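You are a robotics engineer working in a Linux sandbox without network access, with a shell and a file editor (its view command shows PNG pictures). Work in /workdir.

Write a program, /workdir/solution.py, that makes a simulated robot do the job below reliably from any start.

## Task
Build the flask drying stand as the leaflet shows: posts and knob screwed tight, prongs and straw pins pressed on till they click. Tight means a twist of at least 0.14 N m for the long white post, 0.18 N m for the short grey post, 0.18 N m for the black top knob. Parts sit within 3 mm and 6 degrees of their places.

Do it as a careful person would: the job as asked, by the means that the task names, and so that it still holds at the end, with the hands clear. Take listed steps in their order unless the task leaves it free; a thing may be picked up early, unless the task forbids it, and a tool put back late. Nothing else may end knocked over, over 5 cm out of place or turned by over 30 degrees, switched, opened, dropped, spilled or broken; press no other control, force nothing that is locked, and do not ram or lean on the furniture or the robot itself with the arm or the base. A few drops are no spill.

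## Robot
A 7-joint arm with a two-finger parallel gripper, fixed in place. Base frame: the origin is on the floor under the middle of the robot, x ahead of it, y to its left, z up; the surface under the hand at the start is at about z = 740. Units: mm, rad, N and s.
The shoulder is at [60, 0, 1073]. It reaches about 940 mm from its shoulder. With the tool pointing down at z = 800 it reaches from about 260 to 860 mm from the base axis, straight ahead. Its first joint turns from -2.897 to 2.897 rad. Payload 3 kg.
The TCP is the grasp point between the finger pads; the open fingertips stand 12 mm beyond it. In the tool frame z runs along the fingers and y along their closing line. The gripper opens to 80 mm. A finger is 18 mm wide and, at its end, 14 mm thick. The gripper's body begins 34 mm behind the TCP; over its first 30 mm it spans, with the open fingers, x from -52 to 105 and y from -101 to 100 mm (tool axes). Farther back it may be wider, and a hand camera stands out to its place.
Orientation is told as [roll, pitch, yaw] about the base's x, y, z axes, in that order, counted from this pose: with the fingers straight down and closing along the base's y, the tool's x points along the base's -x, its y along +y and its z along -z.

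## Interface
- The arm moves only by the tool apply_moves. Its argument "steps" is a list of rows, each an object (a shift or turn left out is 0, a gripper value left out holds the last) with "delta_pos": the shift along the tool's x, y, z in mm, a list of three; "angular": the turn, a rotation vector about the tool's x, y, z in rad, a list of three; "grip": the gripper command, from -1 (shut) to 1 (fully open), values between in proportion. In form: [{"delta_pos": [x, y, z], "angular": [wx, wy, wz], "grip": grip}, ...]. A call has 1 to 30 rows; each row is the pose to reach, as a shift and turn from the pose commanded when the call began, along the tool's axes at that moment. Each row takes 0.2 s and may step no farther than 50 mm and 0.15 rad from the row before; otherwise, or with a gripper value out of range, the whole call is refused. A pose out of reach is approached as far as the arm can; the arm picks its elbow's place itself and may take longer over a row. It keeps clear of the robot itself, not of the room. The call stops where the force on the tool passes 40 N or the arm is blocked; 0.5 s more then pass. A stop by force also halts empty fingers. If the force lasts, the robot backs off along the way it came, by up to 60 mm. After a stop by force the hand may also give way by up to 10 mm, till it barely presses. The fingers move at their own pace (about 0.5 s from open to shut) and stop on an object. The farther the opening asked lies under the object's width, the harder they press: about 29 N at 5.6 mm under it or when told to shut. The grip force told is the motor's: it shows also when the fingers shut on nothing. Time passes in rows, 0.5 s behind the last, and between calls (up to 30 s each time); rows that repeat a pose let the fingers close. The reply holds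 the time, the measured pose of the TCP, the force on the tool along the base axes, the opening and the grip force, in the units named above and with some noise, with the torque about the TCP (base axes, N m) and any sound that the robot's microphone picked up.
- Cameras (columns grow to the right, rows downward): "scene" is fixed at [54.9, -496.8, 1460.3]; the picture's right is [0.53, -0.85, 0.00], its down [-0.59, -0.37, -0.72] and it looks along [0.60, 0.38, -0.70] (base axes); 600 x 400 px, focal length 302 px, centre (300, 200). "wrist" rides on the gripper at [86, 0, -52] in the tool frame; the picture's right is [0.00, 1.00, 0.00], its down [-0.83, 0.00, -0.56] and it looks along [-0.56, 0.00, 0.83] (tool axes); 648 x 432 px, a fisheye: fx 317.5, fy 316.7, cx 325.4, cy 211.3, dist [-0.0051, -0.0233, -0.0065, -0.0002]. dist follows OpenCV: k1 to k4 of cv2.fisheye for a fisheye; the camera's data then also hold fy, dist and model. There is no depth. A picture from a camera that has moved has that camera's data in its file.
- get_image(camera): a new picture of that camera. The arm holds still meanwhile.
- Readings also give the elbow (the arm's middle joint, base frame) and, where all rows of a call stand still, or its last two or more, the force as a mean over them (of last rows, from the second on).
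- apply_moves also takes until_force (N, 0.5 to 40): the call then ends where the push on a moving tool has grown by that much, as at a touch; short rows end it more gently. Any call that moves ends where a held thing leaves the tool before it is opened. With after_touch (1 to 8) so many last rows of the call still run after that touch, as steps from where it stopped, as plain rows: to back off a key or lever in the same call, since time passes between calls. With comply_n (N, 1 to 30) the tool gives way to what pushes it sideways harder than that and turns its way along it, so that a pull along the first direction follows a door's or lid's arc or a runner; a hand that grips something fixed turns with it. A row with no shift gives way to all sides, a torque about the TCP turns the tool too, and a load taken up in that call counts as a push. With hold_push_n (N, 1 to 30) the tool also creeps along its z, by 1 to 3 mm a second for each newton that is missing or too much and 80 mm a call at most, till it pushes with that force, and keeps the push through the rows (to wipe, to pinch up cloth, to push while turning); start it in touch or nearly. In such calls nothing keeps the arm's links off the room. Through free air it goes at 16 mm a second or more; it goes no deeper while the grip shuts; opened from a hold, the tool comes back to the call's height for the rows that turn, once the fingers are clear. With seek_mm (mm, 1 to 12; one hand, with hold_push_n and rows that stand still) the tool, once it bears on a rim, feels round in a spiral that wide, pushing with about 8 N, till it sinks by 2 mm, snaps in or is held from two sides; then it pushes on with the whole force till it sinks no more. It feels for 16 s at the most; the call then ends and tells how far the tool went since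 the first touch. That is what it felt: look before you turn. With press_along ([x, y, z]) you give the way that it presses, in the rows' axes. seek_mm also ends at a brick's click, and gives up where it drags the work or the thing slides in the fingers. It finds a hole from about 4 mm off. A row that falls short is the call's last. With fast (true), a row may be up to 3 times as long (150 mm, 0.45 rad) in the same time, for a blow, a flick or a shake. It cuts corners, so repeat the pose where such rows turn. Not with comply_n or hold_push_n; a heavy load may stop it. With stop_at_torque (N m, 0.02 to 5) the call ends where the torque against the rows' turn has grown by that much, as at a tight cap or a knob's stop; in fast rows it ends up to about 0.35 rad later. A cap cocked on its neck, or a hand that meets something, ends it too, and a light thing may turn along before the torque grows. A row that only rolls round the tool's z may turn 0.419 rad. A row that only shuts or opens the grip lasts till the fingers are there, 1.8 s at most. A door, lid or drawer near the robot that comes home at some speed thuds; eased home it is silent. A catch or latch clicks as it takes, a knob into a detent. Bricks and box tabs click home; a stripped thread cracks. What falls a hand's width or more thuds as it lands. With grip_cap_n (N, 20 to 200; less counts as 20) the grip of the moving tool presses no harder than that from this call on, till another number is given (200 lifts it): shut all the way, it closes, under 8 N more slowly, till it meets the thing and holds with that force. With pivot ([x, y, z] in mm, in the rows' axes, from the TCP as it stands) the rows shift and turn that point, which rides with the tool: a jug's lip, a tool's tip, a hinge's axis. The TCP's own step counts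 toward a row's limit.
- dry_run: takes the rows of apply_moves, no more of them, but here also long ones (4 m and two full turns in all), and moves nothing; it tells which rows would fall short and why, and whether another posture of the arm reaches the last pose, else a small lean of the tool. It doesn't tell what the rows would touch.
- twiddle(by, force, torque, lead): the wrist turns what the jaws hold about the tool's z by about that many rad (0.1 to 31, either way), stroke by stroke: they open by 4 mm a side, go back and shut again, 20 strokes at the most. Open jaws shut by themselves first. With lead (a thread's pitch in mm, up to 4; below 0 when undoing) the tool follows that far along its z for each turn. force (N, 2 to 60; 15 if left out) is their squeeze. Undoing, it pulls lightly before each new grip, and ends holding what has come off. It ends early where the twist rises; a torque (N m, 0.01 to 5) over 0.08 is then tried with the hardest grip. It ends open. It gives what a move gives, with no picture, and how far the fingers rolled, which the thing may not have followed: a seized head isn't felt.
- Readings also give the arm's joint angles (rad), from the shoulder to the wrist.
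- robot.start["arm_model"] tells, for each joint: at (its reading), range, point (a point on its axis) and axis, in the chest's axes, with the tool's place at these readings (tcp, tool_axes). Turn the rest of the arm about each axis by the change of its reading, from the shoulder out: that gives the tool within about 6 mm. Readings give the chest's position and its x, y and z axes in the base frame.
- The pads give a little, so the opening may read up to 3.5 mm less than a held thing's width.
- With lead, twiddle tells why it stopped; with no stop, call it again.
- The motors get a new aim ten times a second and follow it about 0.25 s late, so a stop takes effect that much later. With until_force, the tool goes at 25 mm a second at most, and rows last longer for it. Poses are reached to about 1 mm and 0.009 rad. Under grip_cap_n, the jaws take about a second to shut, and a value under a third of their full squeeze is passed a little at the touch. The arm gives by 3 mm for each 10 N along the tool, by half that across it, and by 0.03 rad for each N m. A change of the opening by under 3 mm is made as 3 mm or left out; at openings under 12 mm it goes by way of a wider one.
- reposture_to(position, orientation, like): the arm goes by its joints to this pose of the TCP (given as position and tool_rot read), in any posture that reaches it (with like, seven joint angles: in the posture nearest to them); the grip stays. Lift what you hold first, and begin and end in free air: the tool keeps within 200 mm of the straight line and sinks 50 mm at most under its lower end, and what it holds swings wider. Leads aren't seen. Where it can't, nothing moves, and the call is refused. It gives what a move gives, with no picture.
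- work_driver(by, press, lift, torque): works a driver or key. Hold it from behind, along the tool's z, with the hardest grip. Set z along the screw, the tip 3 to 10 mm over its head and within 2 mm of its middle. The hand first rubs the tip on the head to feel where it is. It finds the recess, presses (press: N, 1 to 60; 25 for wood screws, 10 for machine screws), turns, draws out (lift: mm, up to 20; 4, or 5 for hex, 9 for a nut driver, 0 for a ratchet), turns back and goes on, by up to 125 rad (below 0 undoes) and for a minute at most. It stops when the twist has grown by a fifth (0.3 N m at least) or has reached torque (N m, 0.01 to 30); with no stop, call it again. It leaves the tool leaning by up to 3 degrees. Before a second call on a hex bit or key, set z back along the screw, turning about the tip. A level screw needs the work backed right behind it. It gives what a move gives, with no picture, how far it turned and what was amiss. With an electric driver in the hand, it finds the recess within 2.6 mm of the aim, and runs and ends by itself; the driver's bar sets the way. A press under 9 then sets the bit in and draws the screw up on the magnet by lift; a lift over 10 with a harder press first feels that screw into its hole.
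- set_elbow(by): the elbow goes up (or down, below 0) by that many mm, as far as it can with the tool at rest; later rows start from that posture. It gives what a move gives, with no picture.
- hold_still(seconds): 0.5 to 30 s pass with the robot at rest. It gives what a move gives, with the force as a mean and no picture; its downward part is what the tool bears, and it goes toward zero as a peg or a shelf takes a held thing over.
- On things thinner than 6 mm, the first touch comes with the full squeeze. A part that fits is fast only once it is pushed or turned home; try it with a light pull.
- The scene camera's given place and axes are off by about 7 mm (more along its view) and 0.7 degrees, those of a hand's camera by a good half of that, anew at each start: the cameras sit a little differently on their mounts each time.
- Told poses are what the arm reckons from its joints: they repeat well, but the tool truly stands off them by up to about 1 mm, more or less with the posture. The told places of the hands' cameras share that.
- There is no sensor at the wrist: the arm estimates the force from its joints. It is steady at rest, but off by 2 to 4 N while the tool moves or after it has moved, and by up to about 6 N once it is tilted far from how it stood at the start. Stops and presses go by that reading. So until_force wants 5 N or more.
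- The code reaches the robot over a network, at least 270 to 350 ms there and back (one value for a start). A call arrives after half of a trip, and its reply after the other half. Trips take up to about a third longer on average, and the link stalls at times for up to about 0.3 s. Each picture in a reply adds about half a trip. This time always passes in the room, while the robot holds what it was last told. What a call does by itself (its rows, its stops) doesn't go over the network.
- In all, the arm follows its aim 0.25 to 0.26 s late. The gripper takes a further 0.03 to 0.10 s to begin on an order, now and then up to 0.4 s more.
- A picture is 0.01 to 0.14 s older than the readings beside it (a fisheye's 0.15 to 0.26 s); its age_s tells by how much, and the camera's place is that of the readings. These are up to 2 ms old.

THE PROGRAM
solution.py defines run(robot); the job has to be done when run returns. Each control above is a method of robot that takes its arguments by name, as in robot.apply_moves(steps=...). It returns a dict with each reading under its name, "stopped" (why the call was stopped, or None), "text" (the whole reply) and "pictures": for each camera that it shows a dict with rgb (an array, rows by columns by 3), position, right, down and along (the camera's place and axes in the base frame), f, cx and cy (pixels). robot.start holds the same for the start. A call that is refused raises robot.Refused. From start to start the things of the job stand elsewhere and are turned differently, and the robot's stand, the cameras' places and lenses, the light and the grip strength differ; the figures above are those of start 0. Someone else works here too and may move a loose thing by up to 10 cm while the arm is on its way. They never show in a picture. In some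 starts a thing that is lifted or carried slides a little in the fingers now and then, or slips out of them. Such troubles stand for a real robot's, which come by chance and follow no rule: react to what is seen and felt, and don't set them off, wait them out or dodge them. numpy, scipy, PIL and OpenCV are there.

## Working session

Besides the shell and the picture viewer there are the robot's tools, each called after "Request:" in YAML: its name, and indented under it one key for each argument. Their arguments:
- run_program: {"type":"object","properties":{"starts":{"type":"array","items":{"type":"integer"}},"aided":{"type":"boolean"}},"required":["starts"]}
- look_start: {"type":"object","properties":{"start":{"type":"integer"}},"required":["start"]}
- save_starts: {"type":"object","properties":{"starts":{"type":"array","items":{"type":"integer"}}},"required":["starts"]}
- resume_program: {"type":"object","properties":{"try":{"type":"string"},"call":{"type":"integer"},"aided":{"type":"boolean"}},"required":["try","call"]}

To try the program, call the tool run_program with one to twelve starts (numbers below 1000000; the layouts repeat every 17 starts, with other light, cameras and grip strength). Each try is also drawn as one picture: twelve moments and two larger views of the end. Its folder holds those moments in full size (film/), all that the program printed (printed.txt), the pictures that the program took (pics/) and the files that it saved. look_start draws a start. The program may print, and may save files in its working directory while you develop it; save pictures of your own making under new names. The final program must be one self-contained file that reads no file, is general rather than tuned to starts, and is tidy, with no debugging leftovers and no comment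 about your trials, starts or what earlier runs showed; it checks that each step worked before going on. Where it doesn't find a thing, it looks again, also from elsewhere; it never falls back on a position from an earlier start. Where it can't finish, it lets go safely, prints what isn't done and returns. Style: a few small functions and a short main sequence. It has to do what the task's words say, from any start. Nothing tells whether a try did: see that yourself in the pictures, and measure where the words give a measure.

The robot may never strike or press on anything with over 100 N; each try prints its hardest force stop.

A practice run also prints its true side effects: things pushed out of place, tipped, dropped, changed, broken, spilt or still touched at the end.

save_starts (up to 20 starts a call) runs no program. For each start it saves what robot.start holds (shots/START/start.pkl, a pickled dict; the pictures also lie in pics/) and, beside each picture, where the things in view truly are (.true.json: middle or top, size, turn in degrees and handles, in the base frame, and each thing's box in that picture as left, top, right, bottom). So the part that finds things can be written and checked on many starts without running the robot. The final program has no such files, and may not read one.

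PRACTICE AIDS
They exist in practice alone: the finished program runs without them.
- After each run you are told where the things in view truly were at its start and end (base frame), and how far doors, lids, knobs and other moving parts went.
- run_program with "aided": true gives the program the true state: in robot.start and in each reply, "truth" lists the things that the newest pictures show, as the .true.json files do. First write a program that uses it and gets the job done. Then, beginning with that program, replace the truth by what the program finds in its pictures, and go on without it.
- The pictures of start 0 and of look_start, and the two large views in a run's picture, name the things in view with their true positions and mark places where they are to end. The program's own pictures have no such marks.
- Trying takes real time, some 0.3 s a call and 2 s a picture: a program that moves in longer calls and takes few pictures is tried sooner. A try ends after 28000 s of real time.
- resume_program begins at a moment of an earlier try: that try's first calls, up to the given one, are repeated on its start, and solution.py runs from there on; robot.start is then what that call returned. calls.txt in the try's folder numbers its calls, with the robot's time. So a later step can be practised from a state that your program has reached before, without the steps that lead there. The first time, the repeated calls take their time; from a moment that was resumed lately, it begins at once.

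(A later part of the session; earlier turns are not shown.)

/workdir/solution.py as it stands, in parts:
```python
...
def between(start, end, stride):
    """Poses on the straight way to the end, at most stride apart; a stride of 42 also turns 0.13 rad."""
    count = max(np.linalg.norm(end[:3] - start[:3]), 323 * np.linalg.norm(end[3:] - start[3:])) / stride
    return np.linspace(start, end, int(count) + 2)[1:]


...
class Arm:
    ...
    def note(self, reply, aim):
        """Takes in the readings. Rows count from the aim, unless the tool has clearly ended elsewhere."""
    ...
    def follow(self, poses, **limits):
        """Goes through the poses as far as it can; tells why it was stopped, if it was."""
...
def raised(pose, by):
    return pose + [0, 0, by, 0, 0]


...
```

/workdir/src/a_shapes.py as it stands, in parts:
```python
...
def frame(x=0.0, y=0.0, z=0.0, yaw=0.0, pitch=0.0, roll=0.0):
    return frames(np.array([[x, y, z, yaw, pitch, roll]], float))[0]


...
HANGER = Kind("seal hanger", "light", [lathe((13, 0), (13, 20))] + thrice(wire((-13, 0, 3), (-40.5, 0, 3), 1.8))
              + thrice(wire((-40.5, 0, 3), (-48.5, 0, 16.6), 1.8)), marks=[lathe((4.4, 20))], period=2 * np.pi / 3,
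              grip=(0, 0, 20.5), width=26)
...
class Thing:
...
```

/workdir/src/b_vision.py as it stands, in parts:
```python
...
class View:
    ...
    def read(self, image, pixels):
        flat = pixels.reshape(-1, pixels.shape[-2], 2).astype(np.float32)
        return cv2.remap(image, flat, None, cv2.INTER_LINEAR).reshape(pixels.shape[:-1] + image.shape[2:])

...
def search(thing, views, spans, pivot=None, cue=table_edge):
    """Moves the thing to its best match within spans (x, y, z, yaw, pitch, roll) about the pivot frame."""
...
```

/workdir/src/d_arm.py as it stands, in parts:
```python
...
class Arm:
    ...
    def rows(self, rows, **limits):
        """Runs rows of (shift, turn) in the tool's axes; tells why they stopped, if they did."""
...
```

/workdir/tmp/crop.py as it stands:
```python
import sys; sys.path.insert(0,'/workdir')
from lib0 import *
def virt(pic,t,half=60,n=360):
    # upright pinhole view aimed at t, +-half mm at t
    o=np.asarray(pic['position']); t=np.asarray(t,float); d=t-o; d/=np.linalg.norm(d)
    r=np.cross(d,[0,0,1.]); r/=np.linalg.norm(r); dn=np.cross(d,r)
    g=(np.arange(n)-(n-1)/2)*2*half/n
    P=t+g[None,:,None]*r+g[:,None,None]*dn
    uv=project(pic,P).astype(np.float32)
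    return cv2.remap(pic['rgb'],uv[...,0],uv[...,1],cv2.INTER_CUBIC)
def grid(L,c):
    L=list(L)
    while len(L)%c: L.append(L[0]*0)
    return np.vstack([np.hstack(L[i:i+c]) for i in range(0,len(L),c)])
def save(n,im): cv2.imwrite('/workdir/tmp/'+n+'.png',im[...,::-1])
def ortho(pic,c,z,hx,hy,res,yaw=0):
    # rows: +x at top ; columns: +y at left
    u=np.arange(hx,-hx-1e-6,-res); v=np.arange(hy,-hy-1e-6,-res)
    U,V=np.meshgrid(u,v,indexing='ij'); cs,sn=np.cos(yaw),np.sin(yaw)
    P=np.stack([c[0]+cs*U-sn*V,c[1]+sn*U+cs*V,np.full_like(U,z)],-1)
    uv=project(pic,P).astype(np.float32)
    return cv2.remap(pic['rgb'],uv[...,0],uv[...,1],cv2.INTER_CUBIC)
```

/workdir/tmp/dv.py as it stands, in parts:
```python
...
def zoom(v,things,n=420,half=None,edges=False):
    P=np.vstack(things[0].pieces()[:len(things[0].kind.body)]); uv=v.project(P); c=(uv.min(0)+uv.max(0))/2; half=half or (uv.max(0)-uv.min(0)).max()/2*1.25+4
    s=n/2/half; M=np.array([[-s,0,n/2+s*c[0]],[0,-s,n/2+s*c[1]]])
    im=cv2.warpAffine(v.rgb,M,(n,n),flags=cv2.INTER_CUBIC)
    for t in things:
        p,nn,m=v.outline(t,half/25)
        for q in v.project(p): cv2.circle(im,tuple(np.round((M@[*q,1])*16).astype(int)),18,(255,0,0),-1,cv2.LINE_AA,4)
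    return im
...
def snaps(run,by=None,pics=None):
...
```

```bash
cd /workdir; awk '/carry_out \(4,/{p=1} /carry_out \(6,/{p=0} p' runs/049_start95/log.txt | cut -c1-215 | head -130; grep "< base" runs/049_start95/log.txt | cut -c1-80
```

```text
[ 376 p 75 t 767.4] > carry_out (4, 'seal hanger')
[ 376 p 75 t 767.4] > fetch 
[ 376 p 75 t 767.4] > pick_up ('seal hanger', array([ 657.87, -509.9 ,  740.  ]), (0, 0), array([ 657.87, -509.9 ,  760.5 ,   -0.88,    0.  ]), array([ 815.23, -220.45,  948.5 ,   -0.22,    0.  ]), 17)
[ 377 p 75 t 769.5]      apply 1  [ 815.8 -220.3  987.6] [-0.    0.    1.55] F [ 2. -0. -0.] Tz -0.02 w 43.7 j [-0.35  0.96  0.14  0.8  -0.12  1.38 -1.79]  
[ 378 p 75 t 774.7]      apply 22  [ 658.7 -510.5  986.8] [ 0.   -0.   -0.88] F [ 0. -1. -2.] Tz -0.02 w 43.7 j [-0.59  0.97 -0.25  0.81  0.21  1.38  0.1 ]  
[ 379 p 75 t 776.3]      apply 4  [ 658.8 -510.2  881.8] [ 0.    0.   -0.87] F [ 0. -0. -1.] Tz -0.01 w 43.7 j [-0.58  1.04 -0.23  0.95  0.22  1.17  0.09]  
[ 380 p 76 t 776.3]     pic
[ 380 p 76 t 776.3] < target [ 658.42 -509.02  740.  ] 1.462
[ 381 p 76 t 778.8]      apply 5  [ 659.4 -509.7  808.2] [ 0.   -0.   -0.87] F [ 1. -0. -1.] Tz 0.21 w 43.7 j [-0.59  1.16 -0.22  0.92  0.23  1.08  0.09]  
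[ 382 p 77 t 778.8]     pic
[ 382 p 77 t 778.8] < target [ 658.61 -509.28  740.  ] 1.458
[ 383 p 77 t 781.0]      apply 4  [ 658.3 -509.7  774.9] [ 0.    0.   -0.88] F [-0. -0. -0.] Tz 0.0 w 43.7 j [-0.6   1.23 -0.21  0.89  0.23  1.05  0.09]  
[ 384 p 77 t 782.2]      apply 2  [ 658.2 -509.7  763.1] [ 0.   -0.   -0.88] F [ 1. -0. -1.] Tz 0.09 w 43.7 j [-0.6   1.26 -0.21  0.86  0.23  1.04  0.1 ]  
[ 385 p 77 t 783.9]      apply 1  [ 658.3 -509.6  763.2] [ 0.   -0.   -0.88] F [ 1. -0. -1.] Tz 0.09 w 24.7 j [-0.6   1.25 -0.21  0.86  0.23  1.04  0.1 ]  
[ 386 p 77 t 785.3]      apply 3  [ 658.8 -509.9  778.9] [ 0.   -0.   -0.88] F [ 1. -2. -1.] Tz -0.17 w 24.7 j [-0.6   1.22 -0.21  0.89  0.23  1.05  0.1 ]  
[ 386 p 77 t 785.3] < fetch -0.21947229559186 [ 0.09 -0.08 20.76]
[ 386 p 77 t 785.3] > line_up 
[ 387 p 77 t 789.7]      apply 18  [ 813.2 -219.9 1012. ] [ 0.   -0.   -0.21] F [ 0.  1. -1.] Tz 0.07 w 24.7 j [-0.25  0.94 -0.08  0.77  0.07  1.43 -0.09]  
[ 388 p 78 t 789.7]     pic
[ 388 p 78 t 789.7] > see_held 
[ 388 p 78 t 789.7] < see_held True [ 0.9  -0.38 20.75]
[ 389 p 78 t 791.8]      apply 3  [ 816.1 -220.4  987. ] [ 0.   -0.   -0.23] F [ 0. -0. -1.] Tz -0.02 w 24.7 j [-0.24  0.96 -0.09  0.8   0.07  1.38 -0.08]  
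[ 390 p 79 t 791.8]     pic
[ 390 p 79 t 791.8] > see_held 
[ 390 p 79 t 791.8] < see_held True [ 0.85 -0.12 20.75]
[ 391 p 79 t 793.7]      apply 2  [ 816.1 -220.5  987. ] [ 0.   -0.   -0.21] F [ 1. -0. -1.] Tz 0.02 w 24.7 j [-0.25  0.96 -0.08  0.8   0.07  1.38 -0.1 ]  
[ 391 p 79 t 793.7] < line_up [ 816.1  -220.52  948.76   -0.22   -0.  ] [ 0.85 -0.12 20.75]
[ 391 p 79 t 793.7] < base [ 775.29 -220.47  740.  ] 0.0001
[ 391 p 79 t 793.7] > engage 
[ 392 p 79 t 798.9]      apply 22 {'until_force': 10} [ 816.2 -220.7  953. ] [ 0.   -0.   -0.21] F [ 0.  0. -1.] Tz 0.08 w 24.7 j [-0.24  0.97 -0.08  0.88  0.07  1.29 -0.1 ]  
[ 393 p 79 t 800.0]      apply 2 {'until_force': 10} [ 816.4 -220.5  951.4] [ 0.   -0.   -0.21] F [-0.  1.  2.] Tz 0.03 w 24.7 j [-0.24  0.97 -0.08  0.88  0.07  1.29 -0.1 ]  
[ 394 p 79 t 801.2]      apply 1  [ 816.4 -220.7  949.1] [ 0.   -0.   -0.21] F [-1. -0. -0.] Tz 0.06 w 43.7 j [-0.24  0.97 -0.08  0.88  0.07  1.29 -0.1 ]  
[ 395 p 79 t 802.8]      apply 4  [ 816.5 -220.6 1004.2] [ 0.   -0.   -0.21] F [ 0. -1.  0.] Tz -0.07 w 43.7 j [-0.25  0.97 -0.08  0.74  0.07  1.43 -0.09]  
[ 396 p 80 t 802.8]     pic
[ 396 p 80 t 802.8] > carry_out (5, 'top knob')
[ 396 p 80 t 802.8] > fetch 
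[ 396 p 80 t 802.8] > pick_up ('top knob', array([ 610.01, -360.76,  740.  ]), (0, 0), array([ 610.01, -360.76,  755.  ,   -0.23,    0.  ]), array([ 815.29, -220.47,  963.  ,    0.07,    0.  ]), 13)
[ 397 p 80 t 804.7]      apply 1  [ 816.5 -220.6 1004.4] [ 0.  -0.  -0.2] F [ 0. -1.  1.] Tz -0.11 w 49.7 j [-0.25  0.97 -0.08  0.74  0.07  1.43 -0.1 ]  
[ 398 p 80 t 808.4]      apply 14  [ 610.6 -361.6  877.5] [-0.   -0.   -0.23] F [-0. -1. -1.] Tz 0.14 w 49.7 j [-0.42  0.57 -0.18  1.78  0.13  0.79 -0.44]  
[ 399 p 81 t 808.4]     pic
[ 399 p 81 t 808.4] < target [ 610.3  -359.77  740.  ] 0.0
[ 400 p 81 t 810.7]      apply 5  [ 611.5 -360.   802.4] [-0.   -0.   -0.23] F [1. 0. 0.] Tz 0.07 w 49.7 j [-0.44  0.71 -0.15  1.77  0.16  0.67 -0.45]  
[ 401 p 82 t 810.7]     pic
[ 401 p 82 t 810.7] < target [ 610.13 -359.6   740.  ] 0.0
[ 402 p 82 t 812.8]      apply 4  [ 610.  -360.6  769.3] [-0.   -0.   -0.23] F [ 1. -0. -0.] Tz 0.08 w 49.7 j [-0.45  0.78 -0.14  1.75  0.17  0.62 -0.46]  
[ 403 p 82 t 814.0]      apply 2  [ 610.3 -358.9  757.4] [-0.   -0.   -0.23] F [-1.  1. -0.] Tz 0.02 w 49.7 j [-0.45  0.81 -0.14  1.74  0.17  0.6  -0.46]  
[ 404 p 82 t 815.6]      apply 1  [ 610.2 -358.9  757.4] [-0.   -0.   -0.23] F [-1.  1. -0.] Tz 0.03 w 31.2 j [-0.45  0.81 -0.14  1.74  0.17  0.6  -0.46]  
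[ 405 p 82 t 817.0]      apply 3  [ 610.2 -358.7  772.9] [-0.   -0.   -0.23] F [ 0.  0. -1.] Tz 0.03 w 31.2 j [-0.44  0.77 -0.14  1.76  0.17  0.62 -0.46]  
[ 405 p 82 t 817.0] < fetch 0.0650602452810724 [-0.04  0.03 14.96]
[ 405 p 82 t 817.0] > line_up 
[ 406 p 82 t 821.0]      apply 16  [ 814.6 -219.6 1007.3] [ 0.   -0.01  0.07] F [-0.  0. -2.] Tz -0.01 w 31.2 j [-0.26  0.94 -0.07  0.78  0.06  1.41 -0.37]  
[ 407 p 83 t 821.0]     pic
[ 407 p 83 t 821.0] > see_held 
[ 407 p 83 t 821.0] < see_held True [ 0.04 -0.13 15.06]
[ 408 p 83 t 823.1]      apply 3  [ 814.4 -221.2  982.2] [ 0.   -0.01  0.07] F [ 0.  1. -0.] Tz 0.01 w 31.2 j [-0.26  0.94 -0.07  0.85  0.06  1.34 -0.37]  
[ 409 p 84 t 823.1]     pic
[ 409 p 84 t 823.1] > see_held 
[ 409 p 84 t 823.1] < see_held True [ 0.04 -0.13 15.07]
[ 410 p 84 t 824.9]      apply 2  [ 814.4 -221.3  982.1] [ 0.   -0.01  0.07] F [ 0.  1. -0.] Tz 0.01 w 31.2 j [-0.26  0.94 -0.07  0.85  0.06  1.34 -0.37]  
[ 410 p 84 t 824.9] < line_up [ 815.13 -220.51  963.07    0.07   -0.  ] [ 0.04 -0.13 15.07]
[ 410 p 84 t 824.9] < base [ 775.14 -220.66  740.  ] 0.0005
[ 410 p 84 t 824.9] > engage 
[ 411 p 84 t 826.9]      apply 12 {'until_force': 10} [ 816.7 -217.7  975.3] [-0.03 -0.02  0.07] F [ 2.  9. -4.] Tz 0.08 w 26.6 j [-0.24  0.92 -0.07  0.91  0.04  1.28 -0.37] stopped in row 6: the force on the tool c
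[ 412 p 84 t 829.0]      apply 8 {'until_force': 10} [ 818.6 -214.9  973.5] [-0.04 -0.03  0.07] F [-1. 10. -2.] Tz 0.02 w 26.9 j [-0.23  0.91 -0.08  0.94  0.04  1.25 -0.35] stopped in row 7: the force on the tool ch
[ 413 p 84 t 831.4]      apply 8 {'until_force': 10} [ 821.4 -213.4  972.5] [-0.05 -0.04  0.07] F [-0.  9. -4.] Tz -0.03 w 26.9 j [-0.22  0.91 -0.08  0.95  0.03  1.23 -0.35] stopped in row 8: the force on the tool c
[ 414 p 84 t 833.6]      apply 8 {'until_force': 10} [ 823.  -213.1  972.2] [-0.05 -0.05  0.08] F [ 1.  7. -4.] Tz -0.11 w 26.9 j [-0.23  0.91 -0.08  0.95  0.04  1.22 -0.36] stopped in row 7: the force on the tool c
[ 415 p 84 t 836.0]      apply 10 {'until_force': 10} [ 824.  -213.8  971.5] [-0.05 -0.06  0.07] F [ 2.  8. -5.] Tz -0.07 w 27.1 j [-0.23  0.9  -0.08  0.96  0.04  1.2  -0.35] stopped in row 8: the force on the tool 
[ 416 p 84 t 837.6]      apply 4 {'hold_push_n': 6} [ 824.4 -212.5  970.5] [-0.06 -0.06  0.07] F [-2. 10.  8.] Tz -0.02 w 27.1 j [-0.22  0.9  -0.08  0.97  0.03  1.2  -0.35]  
[ 417 p 84 t 838.6]      apply 1  [ 824.4 -212.5  970.5] [-0.06 -0.06  0.07] F [-2.  9.  5.] Tz -0.05 w 27.1 j [-0.22  0.9  -0.08  0.97  0.03  1.19 -0.35]  
[ 418 p 84 t 840.2]      apply 1  [ 824.4 -213.2  969.8] [-0.06 -0.06  0.07] F [-0.  0. -0.] Tz -0.07 w 50.4 j [-0.22  0.9  -0.08  0.97  0.03  1.2  -0.35]  
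[ 419 p 84 t 841.6]      apply 3  [ 823.9 -218.4  966.5] [0.02 0.   0.07] F [ 1. -0. -0.] Tz 0.01 w 50.4 j [-0.26  1.06 -0.05  0.67  0.07  1.42 -0.37]  
[ 420 p 84 t 842.8]      apply 2  [ 825.3 -213.7  970.8] [ 0.01 -0.    0.07] F [-0.  0. -1.] Tz -0.05 w 50.4 j [-0.25  1.04 -0.06  0.7   0.06  1.4  -0.36]  
[ 421 p 84 t 845.2]      apply 8  [ 825.3 -213.6  970.7] [0.   0.   2.92] F [-0.  0. -0.] Tz 0.09 w 50.4 j [-0.39  1.05  0.29  0.7  -0.25  1.41 -3.13]  
[ 422 p 84 t 846.4]      apply 2  [ 825.4 -213.5  970.9] [-0.    0.    2.92] F [0. 0. 0.] Tz 0.03 w 50.4 j [-0.39  1.05  0.29  0.7  -0.25  1.41 -3.13]  
[ 423 p 84 t 847.6]      apply 1  [ 824.6 -218.   970.8] [0.   0.   2.92] F [ 1. -8.  0.] Tz 0.13 w 31.2 j [-0.39  1.05  0.28  0.7  -0.25  1.41 -3.13]  
[ 424 p 84 t 850.8]      apply 12 {'stop_at_torque': 0.25} [ 824.3 -217.   969.9] [-0.    0.   -1.77] F [-5. -4.  0.] Tz 0.02 w 31.2 j [-0.17  1.06 -0.28  0.68  0.24  1.42  1.43]  
[ 425 p 84 t 852.9]      apply 1  [ 824.3 -217.2  969.9] [ 0.    0.   -1.77] F [-0. -1. -1.] Tz -0.09 w 50.2 j [-0.17  1.06 -0.28  0.7   0.24  1.41  1.43]  
[ 426 p 84 t 856.0]      apply 12  [ 825.5 -213.4  970.3] [0.   0.   2.86] F [-0.  0. -0.] Tz -0.05 w 50.2 j [-0.39  1.05  0.29  0.7  -0.26  1.41 -3.06]  
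[ 427 p 84 t 857.2]      apply 2  [ 825.6 -213.2  970.3] [0.   0.   2.86] F [ 0. -1. -0.] Tz 0.03 w 50.2 j [-0.39  1.05  0.29  0.7  -0.26  1.41 -3.06]  
[ 428 p 84 t 858.4]      apply 1  [ 824.7 -217.3  970.3] [0.   0.   2.86] F [ 1. -6. -1.] Tz -0.19 w 31.2 j [-0.39  1.06  0.29  0.7  -0.26  1.41 -3.06]  
[ 429 p 84 t 859.9]      apply 12 {'stop_at_torque': 0.25} [ 824.4 -217.6  970.2] [0.   0.   2.07] F [ 1. -3.  0.] Tz 0.05 w 31.2 j [-0.36  1.04  0.19  0.7  -0.17  1.4  -2.3 ] stopped in row 3: the torque grew by th
[ 430 p 84 t 861.1]      apply 1  [ 824.4 -217.5  970.2] [0.   0.   2.07] F [-1. -2.  0.] Tz 0.03 w 50.2 j [-0.36  1.04  0.19  0.7  -0.17  1.4  -2.3 ]  
[ 431 p 84 t 862.5]      apply 3  [ 824.6 -216.9  970.2] [0.   0.   2.98] F [ 0. -1. -1.] Tz 0.08 w 50.2 j [-0.4   1.05  0.3   0.71 -0.27  1.4  -3.18]  
[ 432 p 84 t 863.6]      apply 2  [ 825.5 -213.8  969.4] [0.   0.   2.98] F [ 0. -0. -1.] Tz -0.12 w 50.2 j [-0.4   1.04  0.3   0.72 -0.27  1.4  -3.17]  
[ 433 p 84 t 865.3]      apply 1  [ 825.3 -216.5  969.5] [0.   0.01 2.98] F [ 3. -5. -2.] Tz 0.01 w 31.0 j [-0.4   1.05  0.3   0.72 -0.27  1.4  -3.17]  
[ 434 p 84 t 867.1]      apply 5 {'stop_at_torque': 0.25} [ 825.7 -216.2  969.2] [-0.    0.01  1.38] F [ 2. -6.  0.] Tz -0.03 w 31.0 j [-0.32  1.04  0.1   0.71 -0.1   1.39 -1.62]  
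[ 435 p 84 t 868.7]      apply 1  [ 825.6 -216.4  969.1] [-0.    0.01  1.38] F [-0. -0.  0.] Tz -0.01 w 49.9 j [-0.32  1.04  0.1   0.7  -0.09  1.4  -1.62]  
[ 436 p 84 t 870.3]      apply 4  [ 825.3 -212.8  969.5] [0.   0.   2.96] F [ 1. -1.  0.] Tz 0.01 w 49.9 j [-0.39  1.04  0.3   0.72 -0.26  1.4  -3.16]  
[ 437 p 84 t 871.5]      apply 2  [ 825.1 -214.   969.3] [0.   0.   2.96] F [ 2. -1.  0.] Tz -0.01 w 49.9 j [-0.39  1.05  0.3   0.72 -0.26  1.4  -3.16]  
[ 438 p 84 t 872.7]      apply 1  [ 825.1 -216.1  969.4] [0.01 0.   2.96] F [ 1. -5. -0.] Tz 0.01 w 31.0 j [-0.4   1.05  0.29  0.72 -0.27  1.4  -3.16]  
[ 439 p 84 t 876.0]      apply 12 {'stop_at_torque': 0.25} [ 825.5 -217.   968.4] [ 0.01 -0.01 -1.74] F [ 7. -8. -0.] Tz 0.08 w 31.0 j [-0.16  1.04 -0.28  0.72  0.24  1.39  1.4 ]  
[ 440 p 84 t 878.0]      apply 1  [ 825.8 -217.2  968.4] [ 0.   -0.   -1.74] F [-1. -0. -1.] Tz 0.1 w 49.9 j [-0.16  1.06 -0.27  0.7   0.24  1.4   1.4 ]  
[ 441 p 84 t 881.2]      apply 12  [ 825.6 -213.8  968.7] [0.   0.   2.87] F [-0.  0. -0.] Tz 0.04 w 49.9 j [-0.39  1.05  0.3   0.71 -0.27  1.4  -3.07]  
[ 442 p 84 t 882.4]      apply 2  [ 825.8 -212.9  968.3] [0.   0.   2.87] F [-0.  1. -0.] Tz 0.02 w 49.9 j [-0.39  1.05  0.3   0.71 -0.26  1.4  -3.07]  
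[ 443 p 84 t 884.0]      apply 1  [ 825.1 -215.7  968.3] [0.   0.   2.87] F [ 0. -4. -0.] Tz -0.03 w 31.2 j [-0.4   1.05  0.3   0.72 -0.27  1.4  -3.07]  
[ 444 p 84 t 888.0]      apply 12 {'stop_at_torque': 0.25} [ 825.8 -217.1  967.2] [ 0.01 -0.01 -1.83] F [ 7. -6. -0.] Tz 0.0 w 31.0 j [-0.16  1.05 -0.28  0.71  0.24  1.4   1.49]  
[ 445 p 84 t 890.1]      apply 1  [ 825.9 -217.   967.2] [ 0.   -0.01 -1.83] F [ 0. -1. -0.] Tz -0.02 w 49.9 j [-0.16  1.06 -0.28  0.7   0.24  1.4   1.49]  
[ 446 p 84 t 893.2]      apply 12  [ 825.6 -213.4  967.4] [0.01 0.   2.87] F [-0.  1. -0.] Tz 0.06 w 49.9 j [-0.39  1.06  0.31  0.7  -0.28  1.41 -3.06]  
[ 447 p 84 t 894.4]      apply 2  [ 825.5 -213.7  967.6] [ 0.01 -0.    2.87] F [-0.  0.  0.] Tz -0.06 w 49.9 j [-0.39  1.06  0.31  0.7  -0.28  1.41 -3.06]  
[ 448 p 84 t 896.1]      apply 1  [ 825.1 -215.4  968.1] [ 0.01 -0.    2.86] F [ 1. -4.  0.] Tz -0.05 w 31.0 j [-0.4   1.06  0.31  0.7  -0.28  1.41 -3.06]  
[ 449 p 84 t 898.8]      apply 12 {'stop_at_torque': 0.25} [ 827.4 -214.8  967.6] [-0.   -0.    0.78] F [ 4. -3. -1.] Tz 0.05 w 31.0 j [-0.29  1.05  0.05  0.69 -0.04  1.4  -1.04] stopped in row 6: the torque grew by
[ 450 p 84 t 899.9]      apply 1  [ 826.6 -214.3  968. ] [-0.   -0.    0.78] F [-0. -2. -2.] Tz 0.05 w 49.9 j [-0.29  1.04  0.05  0.7  -0.04  1.39 -1.04]  
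[ 451 p 84 t 901.9]      apply 6  [ 827.  -214.   967.5] [0.   0.01 2.95] F [ 0. -2. -2.] Tz 0.15 w 49.9 j [-0.4   1.07  0.31  0.69 -0.27  1.41 -3.15]  
[ 452 p 84 t 903.1]      apply 2  [ 824.5 -213.4  967.1] [0.   0.01 2.95] F [ 0.  0. -1.] Tz 0.02 w 49.9 j [-0.41  1.03  0.31  0.75 -0.27  1.38 -3.14]  
[ 453 p 84 t 904.3]      apply 1  [ 824.4 -215.   967.2] [ 0.   -0.    2.95] F [ 0. -4. -1.] Tz -0.08 w 31.2 j [-0.4   1.05  0.31  0.71 -0.27  1.4  -3.15]  
[ 454 p 84 t 905.4]      apply 5 {'stop_at_torque': 0.25} [ 824.4 -214.9  967.2] [ 0.   -0.    2.84] F [ 1. -1.  0.] Tz 0.01 w 31.2 j [-0.4   1.05  0.29  0.72 -0.26  1.4  -3.04] stopped in row 2: the torque grew by 
[ 455 p 84 t 906.6]      apply 1  [ 824.4 -214.8  967.1] [ 0.   -0.    2.83] F [ 1.  0. -0.] Tz -0.02 w 50.4 j [-0.39  1.05  0.29  0.72 -0.26  1.4  -3.03]  
[ 456 p 84 t 907.6]      apply 1  [ 824.6 -214.5  967.4] [ 0. -0.  3.] F [ 1. -1. -0.] Tz 0.08 w 50.4 j [-0.4   1.05  0.31  0.71 -0.28  1.4  -3.19]  
[ 457 p 84 t 908.8]      apply 2  [ 825.8 -213.   966.6] [ 0. -0.  3.] F [ 0. -2. -1.] Tz -0.07 w 50.4 j [-0.4   1.06  0.31  0.7  -0.28  1.41 -3.19]  
[ 458 p 84 t 910.5]      apply 1  [ 825.5 -215.3  966.8] [0.   0.   2.99] F [ 1. -5. -1.] Tz -0.13 w 31.0 j [-0.4   1.06  0.31  0.7  -0.28  1.41 -3.19]  
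[ 459 p 84 t 911.6]      apply 5 {'stop_at_torque': 0.25} [ 825.3 -215.1  966.8] [0.   0.   2.83] F [ 0. -2. -1.] Tz 0.01 w 31.2 j [-0.39  1.06  0.29  0.7  -0.26  1.4  -3.03] stopped in row 2: the torque grew by the
[ 460 p 84 t 912.8]      apply 1  [ 825.4 -215.1  966.7] [0.   0.   2.82] F [ 2. -1. -1.] Tz 0.02 w 49.9 j [-0.39  1.06  0.29  0.7  -0.26  1.4  -3.02]  
[ 461 p 84 t 913.9]      apply 1  [ 825.5 -214.8  966.9] [0. 0. 3.] F [ 1.  0. -1.] Tz 0.03 w 49.9 j [-0.4   1.06  0.31  0.7  -0.28  1.41 -3.19]  
[ 462 p 84 t 915.1]      apply 2  [ 825.5 -213.   966.7] [0.   0.   2.99] F [ 2.  0. -0.] Tz 0.05 w 49.9 j [-0.4   1.06  0.31  0.71 -0.27  1.4  -3.18]  
[ 463 p 84 t 916.8]      apply 1  [ 825.4 -215.   966.7] [0.01 0.   2.98] F [ 2. -4. -0.] Tz -0.08 w 31.2 j [-0.4   1.06  0.31  0.71 -0.28  1.4  -3.18]  
[ 464 p 84 t 917.9]      apply 5 {'stop_at_torque': 0.25} [ 825.4 -214.9  966.7] [0.01 0.   2.82] F [ 0. -0. -0.] Tz 0.01 w 31.2 j [-0.39  1.06  0.29  0.7  -0.26  1.4  -3.02] stopped in row 2: the torque grew by the
[ 465 p 84 t 919.1]      apply 1  [ 825.3 -214.9  966.6] [0.01 0.   2.82] F [ 0. -0. -0.] Tz 0.0 w 50.2 j [-0.39  1.06  0.29  0.7  -0.26  1.4  -3.02]  
[ 466 p 84 t 920.1]      apply 1  [ 825.4 -214.5  966.8] [0.01 0.   3.  ] F [-1.  0. -1.] Tz 0.06 w 50.2 j [-0.4   1.06  0.31  0.71 -0.28  1.4  -3.19]  
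[ 467 p 84 t 921.2]      apply 2  [ 825.4 -213.2  967.7] [0.01 0.   2.99] F [ 0.  1. -0.] Tz -0.03 w 50.2 j [-0.4   1.06  0.31  0.71 -0.28  1.4  -3.19]  
[ 468 p 84 t 922.4]      apply 2  [ 825.5 -213.3  965.8] [0.01 0.   2.99] F [ 1. -0.  0.] Tz 0.0 w 50.2 j [-0.4   1.05  0.31  0.72 -0.28  1.4  -3.19]  
[ 469 p 84 t 923.6]      apply 2  [ 825.5 -213.2  967.1] [0.01 0.   2.99] F [ 1. -0.  0.] Tz 0.02 w 50.2 j [-0.4   1.05  0.31  0.71 -0.28  1.4  -3.19]  
[ 470 p 84 t 925.3]      apply 1  [ 825.4 -214.6  967.1] [0.   0.   2.99] F [ 2. -4. -0.] Tz 0.04 w 31.2 j [-0.4   1.06  0.31  0.71 -0.27  1.4  -3.19]  
[ 471 p 84 t 926.5]      apply 5 {'stop_at_torque': 0.25} [ 825.3 -214.1  967.3] [0.   0.   2.76] F [-1. -2. -0.] Tz 0.03 w 31.2 j [-0.39  1.05  0.28  0.72 -0.25  1.4  -2.96] stopped in row 2: the torque grew by the
[ 472 p 84 t 927.7]      apply 1  [ 825.2 -214.2  967.4] [0.   0.   2.76] F [-0. -1. -0.] Tz 0.1 w 50.2 j [-0.39  1.05  0.28  0.72 -0.25  1.4  -2.96]  
[ 473 p 84 t 928.7]      apply 1  [ 825.3 -213.9  967.6] [0. 0. 3.] F [-1. -2. -0.] Tz 0.06 w 50.2 j [-0.4   1.05  0.31  0.71 -0.27  1.4  -3.19]  
[ 474 p 84 t 929.9]      apply 2  [ 825.6 -213.   966.6] [0.   0.   2.99] F [-1. -2. -1.] Tz -0.05 w 50.2 j [-0.4   1.05  0.31  0.72 -0.27  1.4  -3.19]  
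[ 475 p 84 t 931.5]      apply 1  [ 825.1 -214.4  966.6] [0.   0.   2.99] F [-0. -5. -1.] Tz 0.22 w 31.2 j [-0.4   1.05  0.31  0.72 -0.27  1.4  -3.19]  
[ 476 p 84 t 933.0]      apply 5 {'stop_at_torque': 0.25} [ 825.4 -212.6  966.7] [ 0.   -0.    2.29] F [-1.  1.  0.] Tz -0.09 w 31.0 j [-0.36  1.05  0.22  0.71 -0.19  1.4  -2.5 ] stopped in row 4: the torque grew by
[ 477 p 84 t 934.5]      apply 2  [ 827.4 -211.2  966.8] [-0.   -0.01  1.59] F [ 7.  2. -2.] Tz 0.55 w 31.0 j [-0.33  1.05  0.14  0.7  -0.11  1.4  -1.83]  
[ 478 p 84 t 936.1]      apply 1  [ 827.5 -211.2  966.8] [-0.   -0.01  1.59] F [ 1. -1. -2.] Tz 0.12 w 49.9 j [-0.33  1.06  0.14  0.69 -0.12  1.4  -1.83]  
[  38 p 16 t  67.1] < base [ 775.19 -220.74  740.  ] 0.0012501531681006442 leafl
[  97 p 30 t 200.0] < base [ 774.96 -220.62  740.  ] 0.0016472970924675738 leafl
[ 144 p 40 t 315.5] < base [ 774.96 -220.62  740.  ] 0.0016
[ 181 p 49 t 378.4] < base [ 775.14 -220.81  740.  ] 0.0007642286295436009 leafl
[ 213 p 56 t 464.1] < base [ 775.69 -220.32  740.  ] -0.0
[ 292 p 65 t 597.4] < base [ 775.47 -220.99  740.  ] 0.0010525195222172196 leafl
[ 307 p 69 t 654.7] < base [ 775.22 -220.54  740.  ] 0.0002
[ 326 p 74 t 687.3] < base [ 775.23 -220.42  740.  ] -0.0007
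[ 391 p 79 t 793.7] < base [ 775.29 -220.47  740.  ] 0.0001
[ 410 p 84 t 824.9] < base [ 775.14 -220.66  740.  ] 0.0005
[ 496 p 89 t 970.4] < base [ 788.32 -213.97  740.  ] -0.0215
[ 515 p 94 t1000.6] < base [ 788.35 -214.93  740.  ] -0.0216
[ 538 p 99 t1037.2] < base [ 788.57 -214.56  740.  ] -0.0225
[ 561 p104 t1073.3] < base [ 786.79 -214.98  740.  ] -0.0197
[ 583 p109 t1107.6] < base [ 788.37 -214.91  740.  ] -0.022
[ 625 p120 t1177.4] < base [ 788.19 -215.6   740.  ] -0.022362815278083686 leafl
[ 640 p124 t1225.3] < base [ 787.59 -214.51  740.  ] -0.0215
[ 662 p129 t1258.5] < base [ 788.22 -214.39  740.  ] -0.0226
[ 686 p134 t1296.8] < base [ 787.59 -215.24  740.  ] -0.019
[ 714 p139 t1339.5] < base [ 788.2  -214.68  740.  ] -0.023
[ 742 p144 t1382.2] < base [ 787.95 -214.67  740.  ] -0.0224
[ 782 p152 t1448.7] < base [ 788.24 -214.3   740.  ] -0.0219
```

```bash
cd /workdir/tmp; cat > t30.py <<'EOF'
exec(open('dv.py').read())
ims=[]
for s in snaps('049_start95',pics=[78,79,80,83,84,85,88,89,90]):
    v=s['view']; t=Thing(HANGER,s['fixed'][0].frame@frame(40,0,188,0.03))
    im=zoom(v,[t],420,half=110); cv2.putText(im,str(s['pic']),(5,20),0,0.7,(255,255,0),2); ims.append(im)
save('a.png',tile(ims,3))
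EOF
python t30.py; grep -n "heard" ../runs/049_start95/log.txt | cut -c1-40,170-400 | head -20
```

```text
764:[ 518 p 94 t1007.7]      apply 4 {'h 1.2 ]  heard: snap
801:[ 541 p 99 t1044.4]      apply 4 {'h 0.58]  heard: snap
837:[ 563 p104 t1078.2]      apply 4 {'h -1.09]  heard: snap
875:[ 587 p109 t1114.9]      apply 4 {'h5  1.19]  heard: snap
968:[ 642 p124 t1230.1]      apply 4 {'h5 -0.71]  heard: snap
1006:[ 666 p129 t1265.8]      apply 4 {'89  0.14]  heard: snap
```

View /workdir/tmp/a.png

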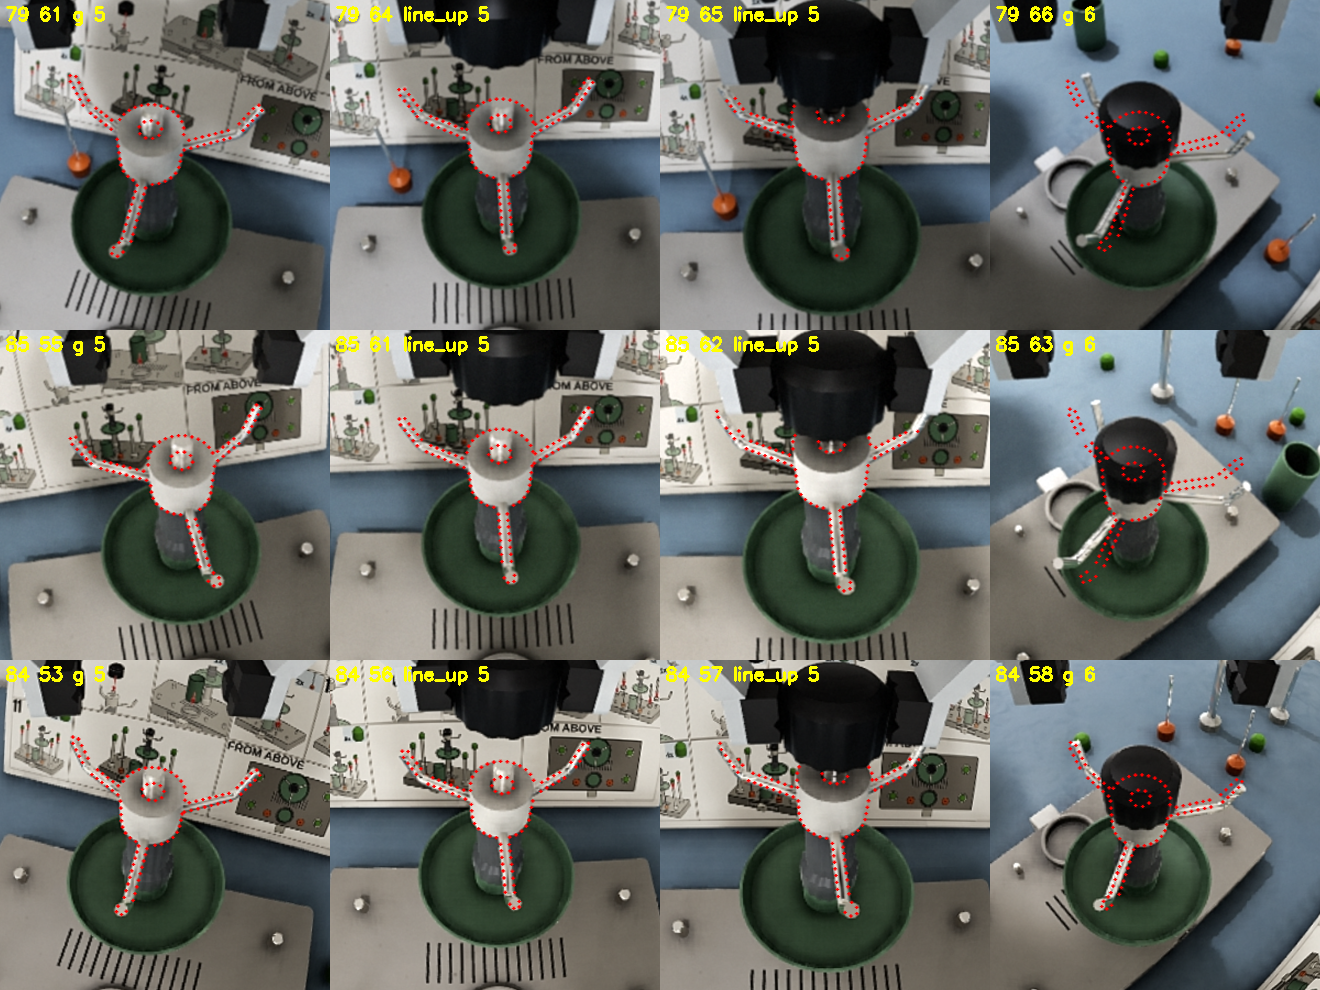

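```bash
cd /workdir/tmp; cat crop.py; ls -lt | head -5; sed -i "s/save('a.png'/save('a'/" t30.py; python t30.py; ls -lt | head -3
```

```text
import sys; sys.path.insert(0,'/workdir')
from lib0 import *
def virt(pic,t,half=60,n=360):
    # upright pinhole view aimed at t, +-half mm at t
    o=np.asarray(pic['position']); t=np.asarray(t,float); d=t-o; d/=np.linalg.norm(d)
    r=np.cross(d,[0,0,1.]); r/=np.linalg.norm(r); dn=np.cross(d,r)
    g=(np.arange(n)-(n-1)/2)*2*half/n
    P=t+g[None,:,None]*r+g[:,None,None]*dn
    uv=project(pic,P).astype(np.float32)
    return cv2.remap(pic['rgb'],uv[...,0],uv[...,1],cv2.INTER_CUBIC)
def grid(L,c):
    L=list(L)
    while len(L)%c: L.append(L[0]*0)
    return np.vstack([np.hstack(L[i:i+c]) for i in range(0,len(L),c)])
def save(n,im): cv2.imwrite('/workdir/tmp/'+n+'.png',im[...,::-1])
def ortho(pic,c,z,hx,hy,res,yaw=0):
    # rows: +x at top ; columns: +y at left
    u=np.arange(hx,-hx-1e-6,-res); v=np.arange(hy,-hy-1e-6,-res)
    U,V=np.meshgrid(u,v,indexing='ij'); cs,sn=np.cos(yaw),np.sin(yaw)
    P=np.stack([c[0]+cs*U-sn*V,c[1]+sn*U+cs*V,np.full_like(U,z)],-1)
    uv=project(pic,P).astype(np.float32)
    return cv2.remap(pic['rgb'],uv[...,0],uv[...,1],cv2.INTER_CUBIC)
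total 78576
-rw-r--r-- 1 agent agent  1753000 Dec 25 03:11 a.png.png
-rw-r--r-- 1 agent agent      305 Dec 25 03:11 t30.py
-rw-r--r-- 1 agent agent     1145 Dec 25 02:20 e1.py
-rw-r--r-- 1 agent agent      920 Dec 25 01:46 t22.py
total 78296
-rw-r--r-- 1 agent agent  1753000 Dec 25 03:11 a.png
-rw-r--r-- 1 agent agent      301 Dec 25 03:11 t30.py
```

View /workdir/tmp/a.png

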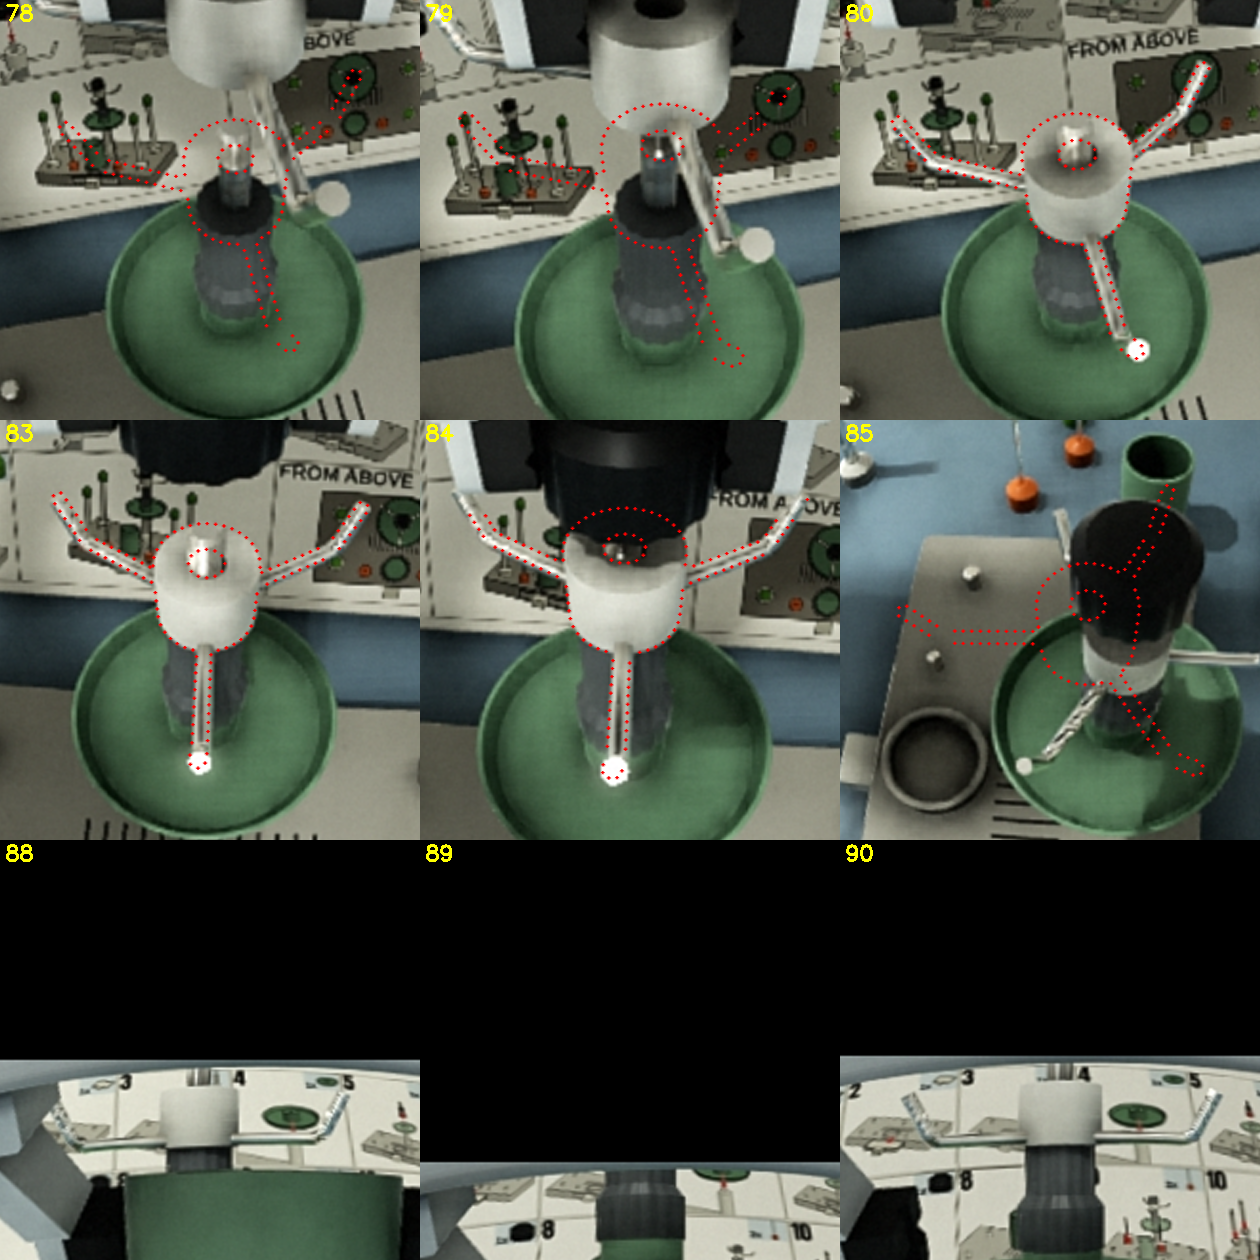

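```bash
cd /workdir; sed -n '405,420p' runs/049_start95/calls.txt | cut -c1-300; cat src/[a-z]_*.py > solution.py; cat >> solution.py <<'EOF'

def build(arm, bench):
    arm.offset = np.array([0, 0, 2.44]); arm.opening = 0.
    arm.note(arm.reply, np.eye(4))
    seat = np.array([815.13, -220.51, 963.07, 0.07, 0])
    arm.follow(between(arm.pose, raised(seat, -1.5), 1.6), until_force=10)
    print(arm.reply["text"])
    arm.robot.get_image(camera="wrist"); arm.robot.get_image(camera="scene")
def withdraw(arm, bench): pass
EOF
```

```text
405 817.0 s apply_moves
406 821.0 s apply_moves
407 821.3 s get_image
408 823.1 s apply_moves
409 823.4 s get_image
410 824.9 s apply_moves
411 826.9 s apply_moves
412 829.0 s apply_moves
413 831.4 s apply_moves
414 833.6 s apply_moves
415 836.0 s apply_moves
416 837.6 s apply_moves
417 838.6 s apply_moves
418 840.2 s apply_moves
419 841.6 s apply_moves
420 842.8 s apply_moves
```

Request:
resume_program:
  try: "049_start95"
  call: 410

```text
start 95: the program ran to its end; ended at 829 s after 3 calls; force stops 0; side effects: ds knob is still touched; picture: runs/050_start95/film.png
truly, at the start (base frame, mm): white drip tray middle [466.0, 69.0, 750.0], turned -172.0 degrees; green prong tip middle [798.0, 91.0, 752.0], turned 66.0 degrees; green prong tip middle [594.0, -208.0, 752.0], turned -169.0 degrees; green prong tip middle [562.0, -288.0, 752.0], turned -11.0 degrees; green prong tip middle [787.0, -504.0, 752.0], turned -13.0 degrees; brush cup middle [856.0, -24.0, 776.0], turned -107.0 degrees; green lid dish middle [486.0, -422.0, 750.0], turned -44.0 degrees; seal hanger middle [656.0, -520.0, 750.0], turned -6.0 degrees; flask prong middle [668.0, 123.0, 809.0], turned -156.0 degrees; flask prong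 middle [800.0, 216.0, 809.0], turned 146.0 degrees; flask prong middle [906.0, -275.0, 809.0], turned 65.0 degrees; flask prong middle [640.0, -618.0, 809.0], turned 114.0 degrees; straw pin middle [763.0, -2.0, 790.0], turned -73.0 degrees; straw pin middle [803.0, 45.0, 790.0], turned -92.0 degrees; long white post middle [817.0, -427.0, 795.0], turned -83.0 degrees; short grey post middle [609.0, -118.0, 782.0], turned 23.0 degrees
truly, at the end (base frame, mm): white drip tray middle [734.0, -221.0, 758.0], turned -90.0 degrees; green prong tip middle [798.0, 91.0, 752.0], turned 66.0 degrees; green prong tip middle [528.0, -69.0, 752.0], turned 144.0 degrees; green prong tip middle [527.0, -548.0, 752.0], turned -31.0 degrees; green prong tip middle [787.0, -504.0, 752.0], turned -13.0 degrees; brush cup middle [856.0, -24.0, 776.0], turned -107.0 degrees; green lid dish middle [815.0, -220.0, 866.0], turned -10.0 degrees; seal hanger middle [822.0, -231.0, 938.0], turned 32.0 degrees; flask prong middle [668.0, 123.0, 809.0], turned -156.0 degrees; flask prong middle [800.0, 216.0, 809.0], turned 146.0 degrees; flask prong middle [623.0, 28.0, 809.0], turned -112.0 degrees; flask prong middle [640.0, -618.0, 809.0], turned 114.0 degrees; straw pin middle [763.0, -2.0, 790.0], turned -73.0 degrees; straw pin middle [803.0, 45.0, 790.0], turned -92.0 degrees; long white post middle [815.0, -220.0, 833.0], turned 94.0 degrees; short grey post middle [815.0, -220.0, 918.0], turned 2.0 degrees
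time: 828.1
position: [815.6, -220.1, 973.0]
tool_rot: [-0.004, -0.002, 0.07]
force: [0.1, 2.1, -0.6]
wrist_torque: [-0.11, 0.21, 0.14]
grip_width: 31.2
grasp_force: 28.5
joint angles: [-0.251, 0.958, -0.066, 0.846, 0.052, 1.337, -0.372]
elbow: [355.0, -81.2, 1188.0]
joints allow a turn about the tool's z of: [2.618, -3.491]
chest position: [-0.0, 0.1, 1072.8]
chest axes: [[1.0, 0.0, 0.0], [0.0, 1.0, -0.0001], [0.0, 0.0001, 1.0]]
stopped in row 12: the force on the tool changed by as much as was asked; the commanded pose now lies on the row's line, as far along as the tool got
Not done: drip tray, long white post, lid dish, short grey post, seal hanger, top knob, brush cup, straw pin, straw pin, flask prong, flask prong, flask prong, flask prong, prong tip, prong tip, prong tip, prong tip.
```

```bash
cd /workdir; cat > tmp/t31.py <<'EOF'
import re,glob,numpy as np
n={}
for f in sorted(glob.glob('/workdir/runs/0[2-4]*/log.txt')):
    L=open(f).read()
    for blk in L.split('> carry_out ')[1:]:
        name=blk.split("'")[1] if "'" in blk else ''
        if '> engage' not in blk or '< line_up' not in blk: continue
        pre,post=blk.split('> engage')[:2]
        seat=np.array(re.findall(r'-?\d+\.?\d*',pre.split('< line_up')[-1])[:5],float)
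        w0=float(re.findall(r' w (\S+) j',pre)[-1]); rows=[]
        for l in post.split('\n'):
            m=re.search(r'apply (\d+) (\{.*?\})? *\[(.*?)\] \[(.*?)\] F \[(.*?)\] Tz (\S+) w (\S+) j',l)
            if not m: continue
            if float(m[7])>w0+8: break
            rows.append([*map(float,m[3].split()),*map(float,m[4].split()),float(m[7])])
        if not rows: continue
        R=np.array(rows); n[name]=n.get(name,0)+1
        dw=np.abs(R[:,6]-w0).max(); tilt=np.abs(R[:,3]).max(); end=np.linalg.norm(R[-1,:2]-seat[:2])
        if dw>1.3 or tilt>0.035 or end>4.5: print(f.split('/')[-2],name,len(R),'dw',round(dw,1),'tilt',tilt,'end',round(end,1))
print(n)
EOF
python tmp/t31.py; sed -n '/carry_out (5,/,/carry_out (6,/p' runs/049_start95/log.txt | sed -n '30,33p' | cut -c150-420
```

```text
020_start2 prong tip 9 dw 0.8 tilt 0.01 end 167.4
022_start10 prong tip 92 dw 0.0 tilt 0.01 end 262.1
022_start10 prong tip 93 dw 0.0 tilt 0.01 end 259.5
022_start9 prong tip 89 dw 0.0 tilt 0.01 end 253.1
025_start24 top knob 111 dw 0.0 tilt 0.01 end 276.2
025_start24 top knob 115 dw 0.0 tilt 0.01 end 274.8
025_start24 top knob 116 dw 0.0 tilt 0.01 end 277.4
025_start24 top knob 113 dw 0.0 tilt 0.01 end 277.5
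025_start24 top knob 111 dw 0.0 tilt 0.01 end 277.6
025_start28 flask prong 74 dw 0.1 tilt 0.01 end 137.3
029_start39 lid dish 9 dw 0.0 tilt 0.0 end 384.9
032_start60 flask prong 48 dw 0.1 tilt 0.01 end 163.4
042_start70 prong tip 21 dw 0.4 tilt 0.01 end 44.2
043_start81 flask prong 78 dw 0.0 tilt 0.01 end 180.0
049_start95 top knob 7 dw 4.6 tilt 0.06 end 12.3
{'long white post': 94, 'lid dish': 95, 'short grey post': 94, 'seal hanger': 93, 'top knob': 95, 'brush cup': 90, 'straw pin': 180, 'flask prong': 356, 'prong tip': 336}
0.94  0.04  1.25 -0.35] stopped in row 7: the force on the tool changed by as much as was asked; the commanded pose now lies on the row's line, as far along as the tool got 
 0.95  0.03  1.23 -0.35] stopped in row 8: the force on the tool changed by as much as was asked; the commanded pose now lies on the row's line, as far along as the tool got 
 0.95  0.04  1.22 -0.36] stopped in row 7: the force on the tool changed by as much as was asked; the commanded pose now lies on the row's line, as far along as the tool got 
  0.96  0.04  1.2  -0.35] stopped in row 8: the force on the tool changed by as much as was asked; the commanded pose now lies on the row's line, as far along as the tool got 
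```

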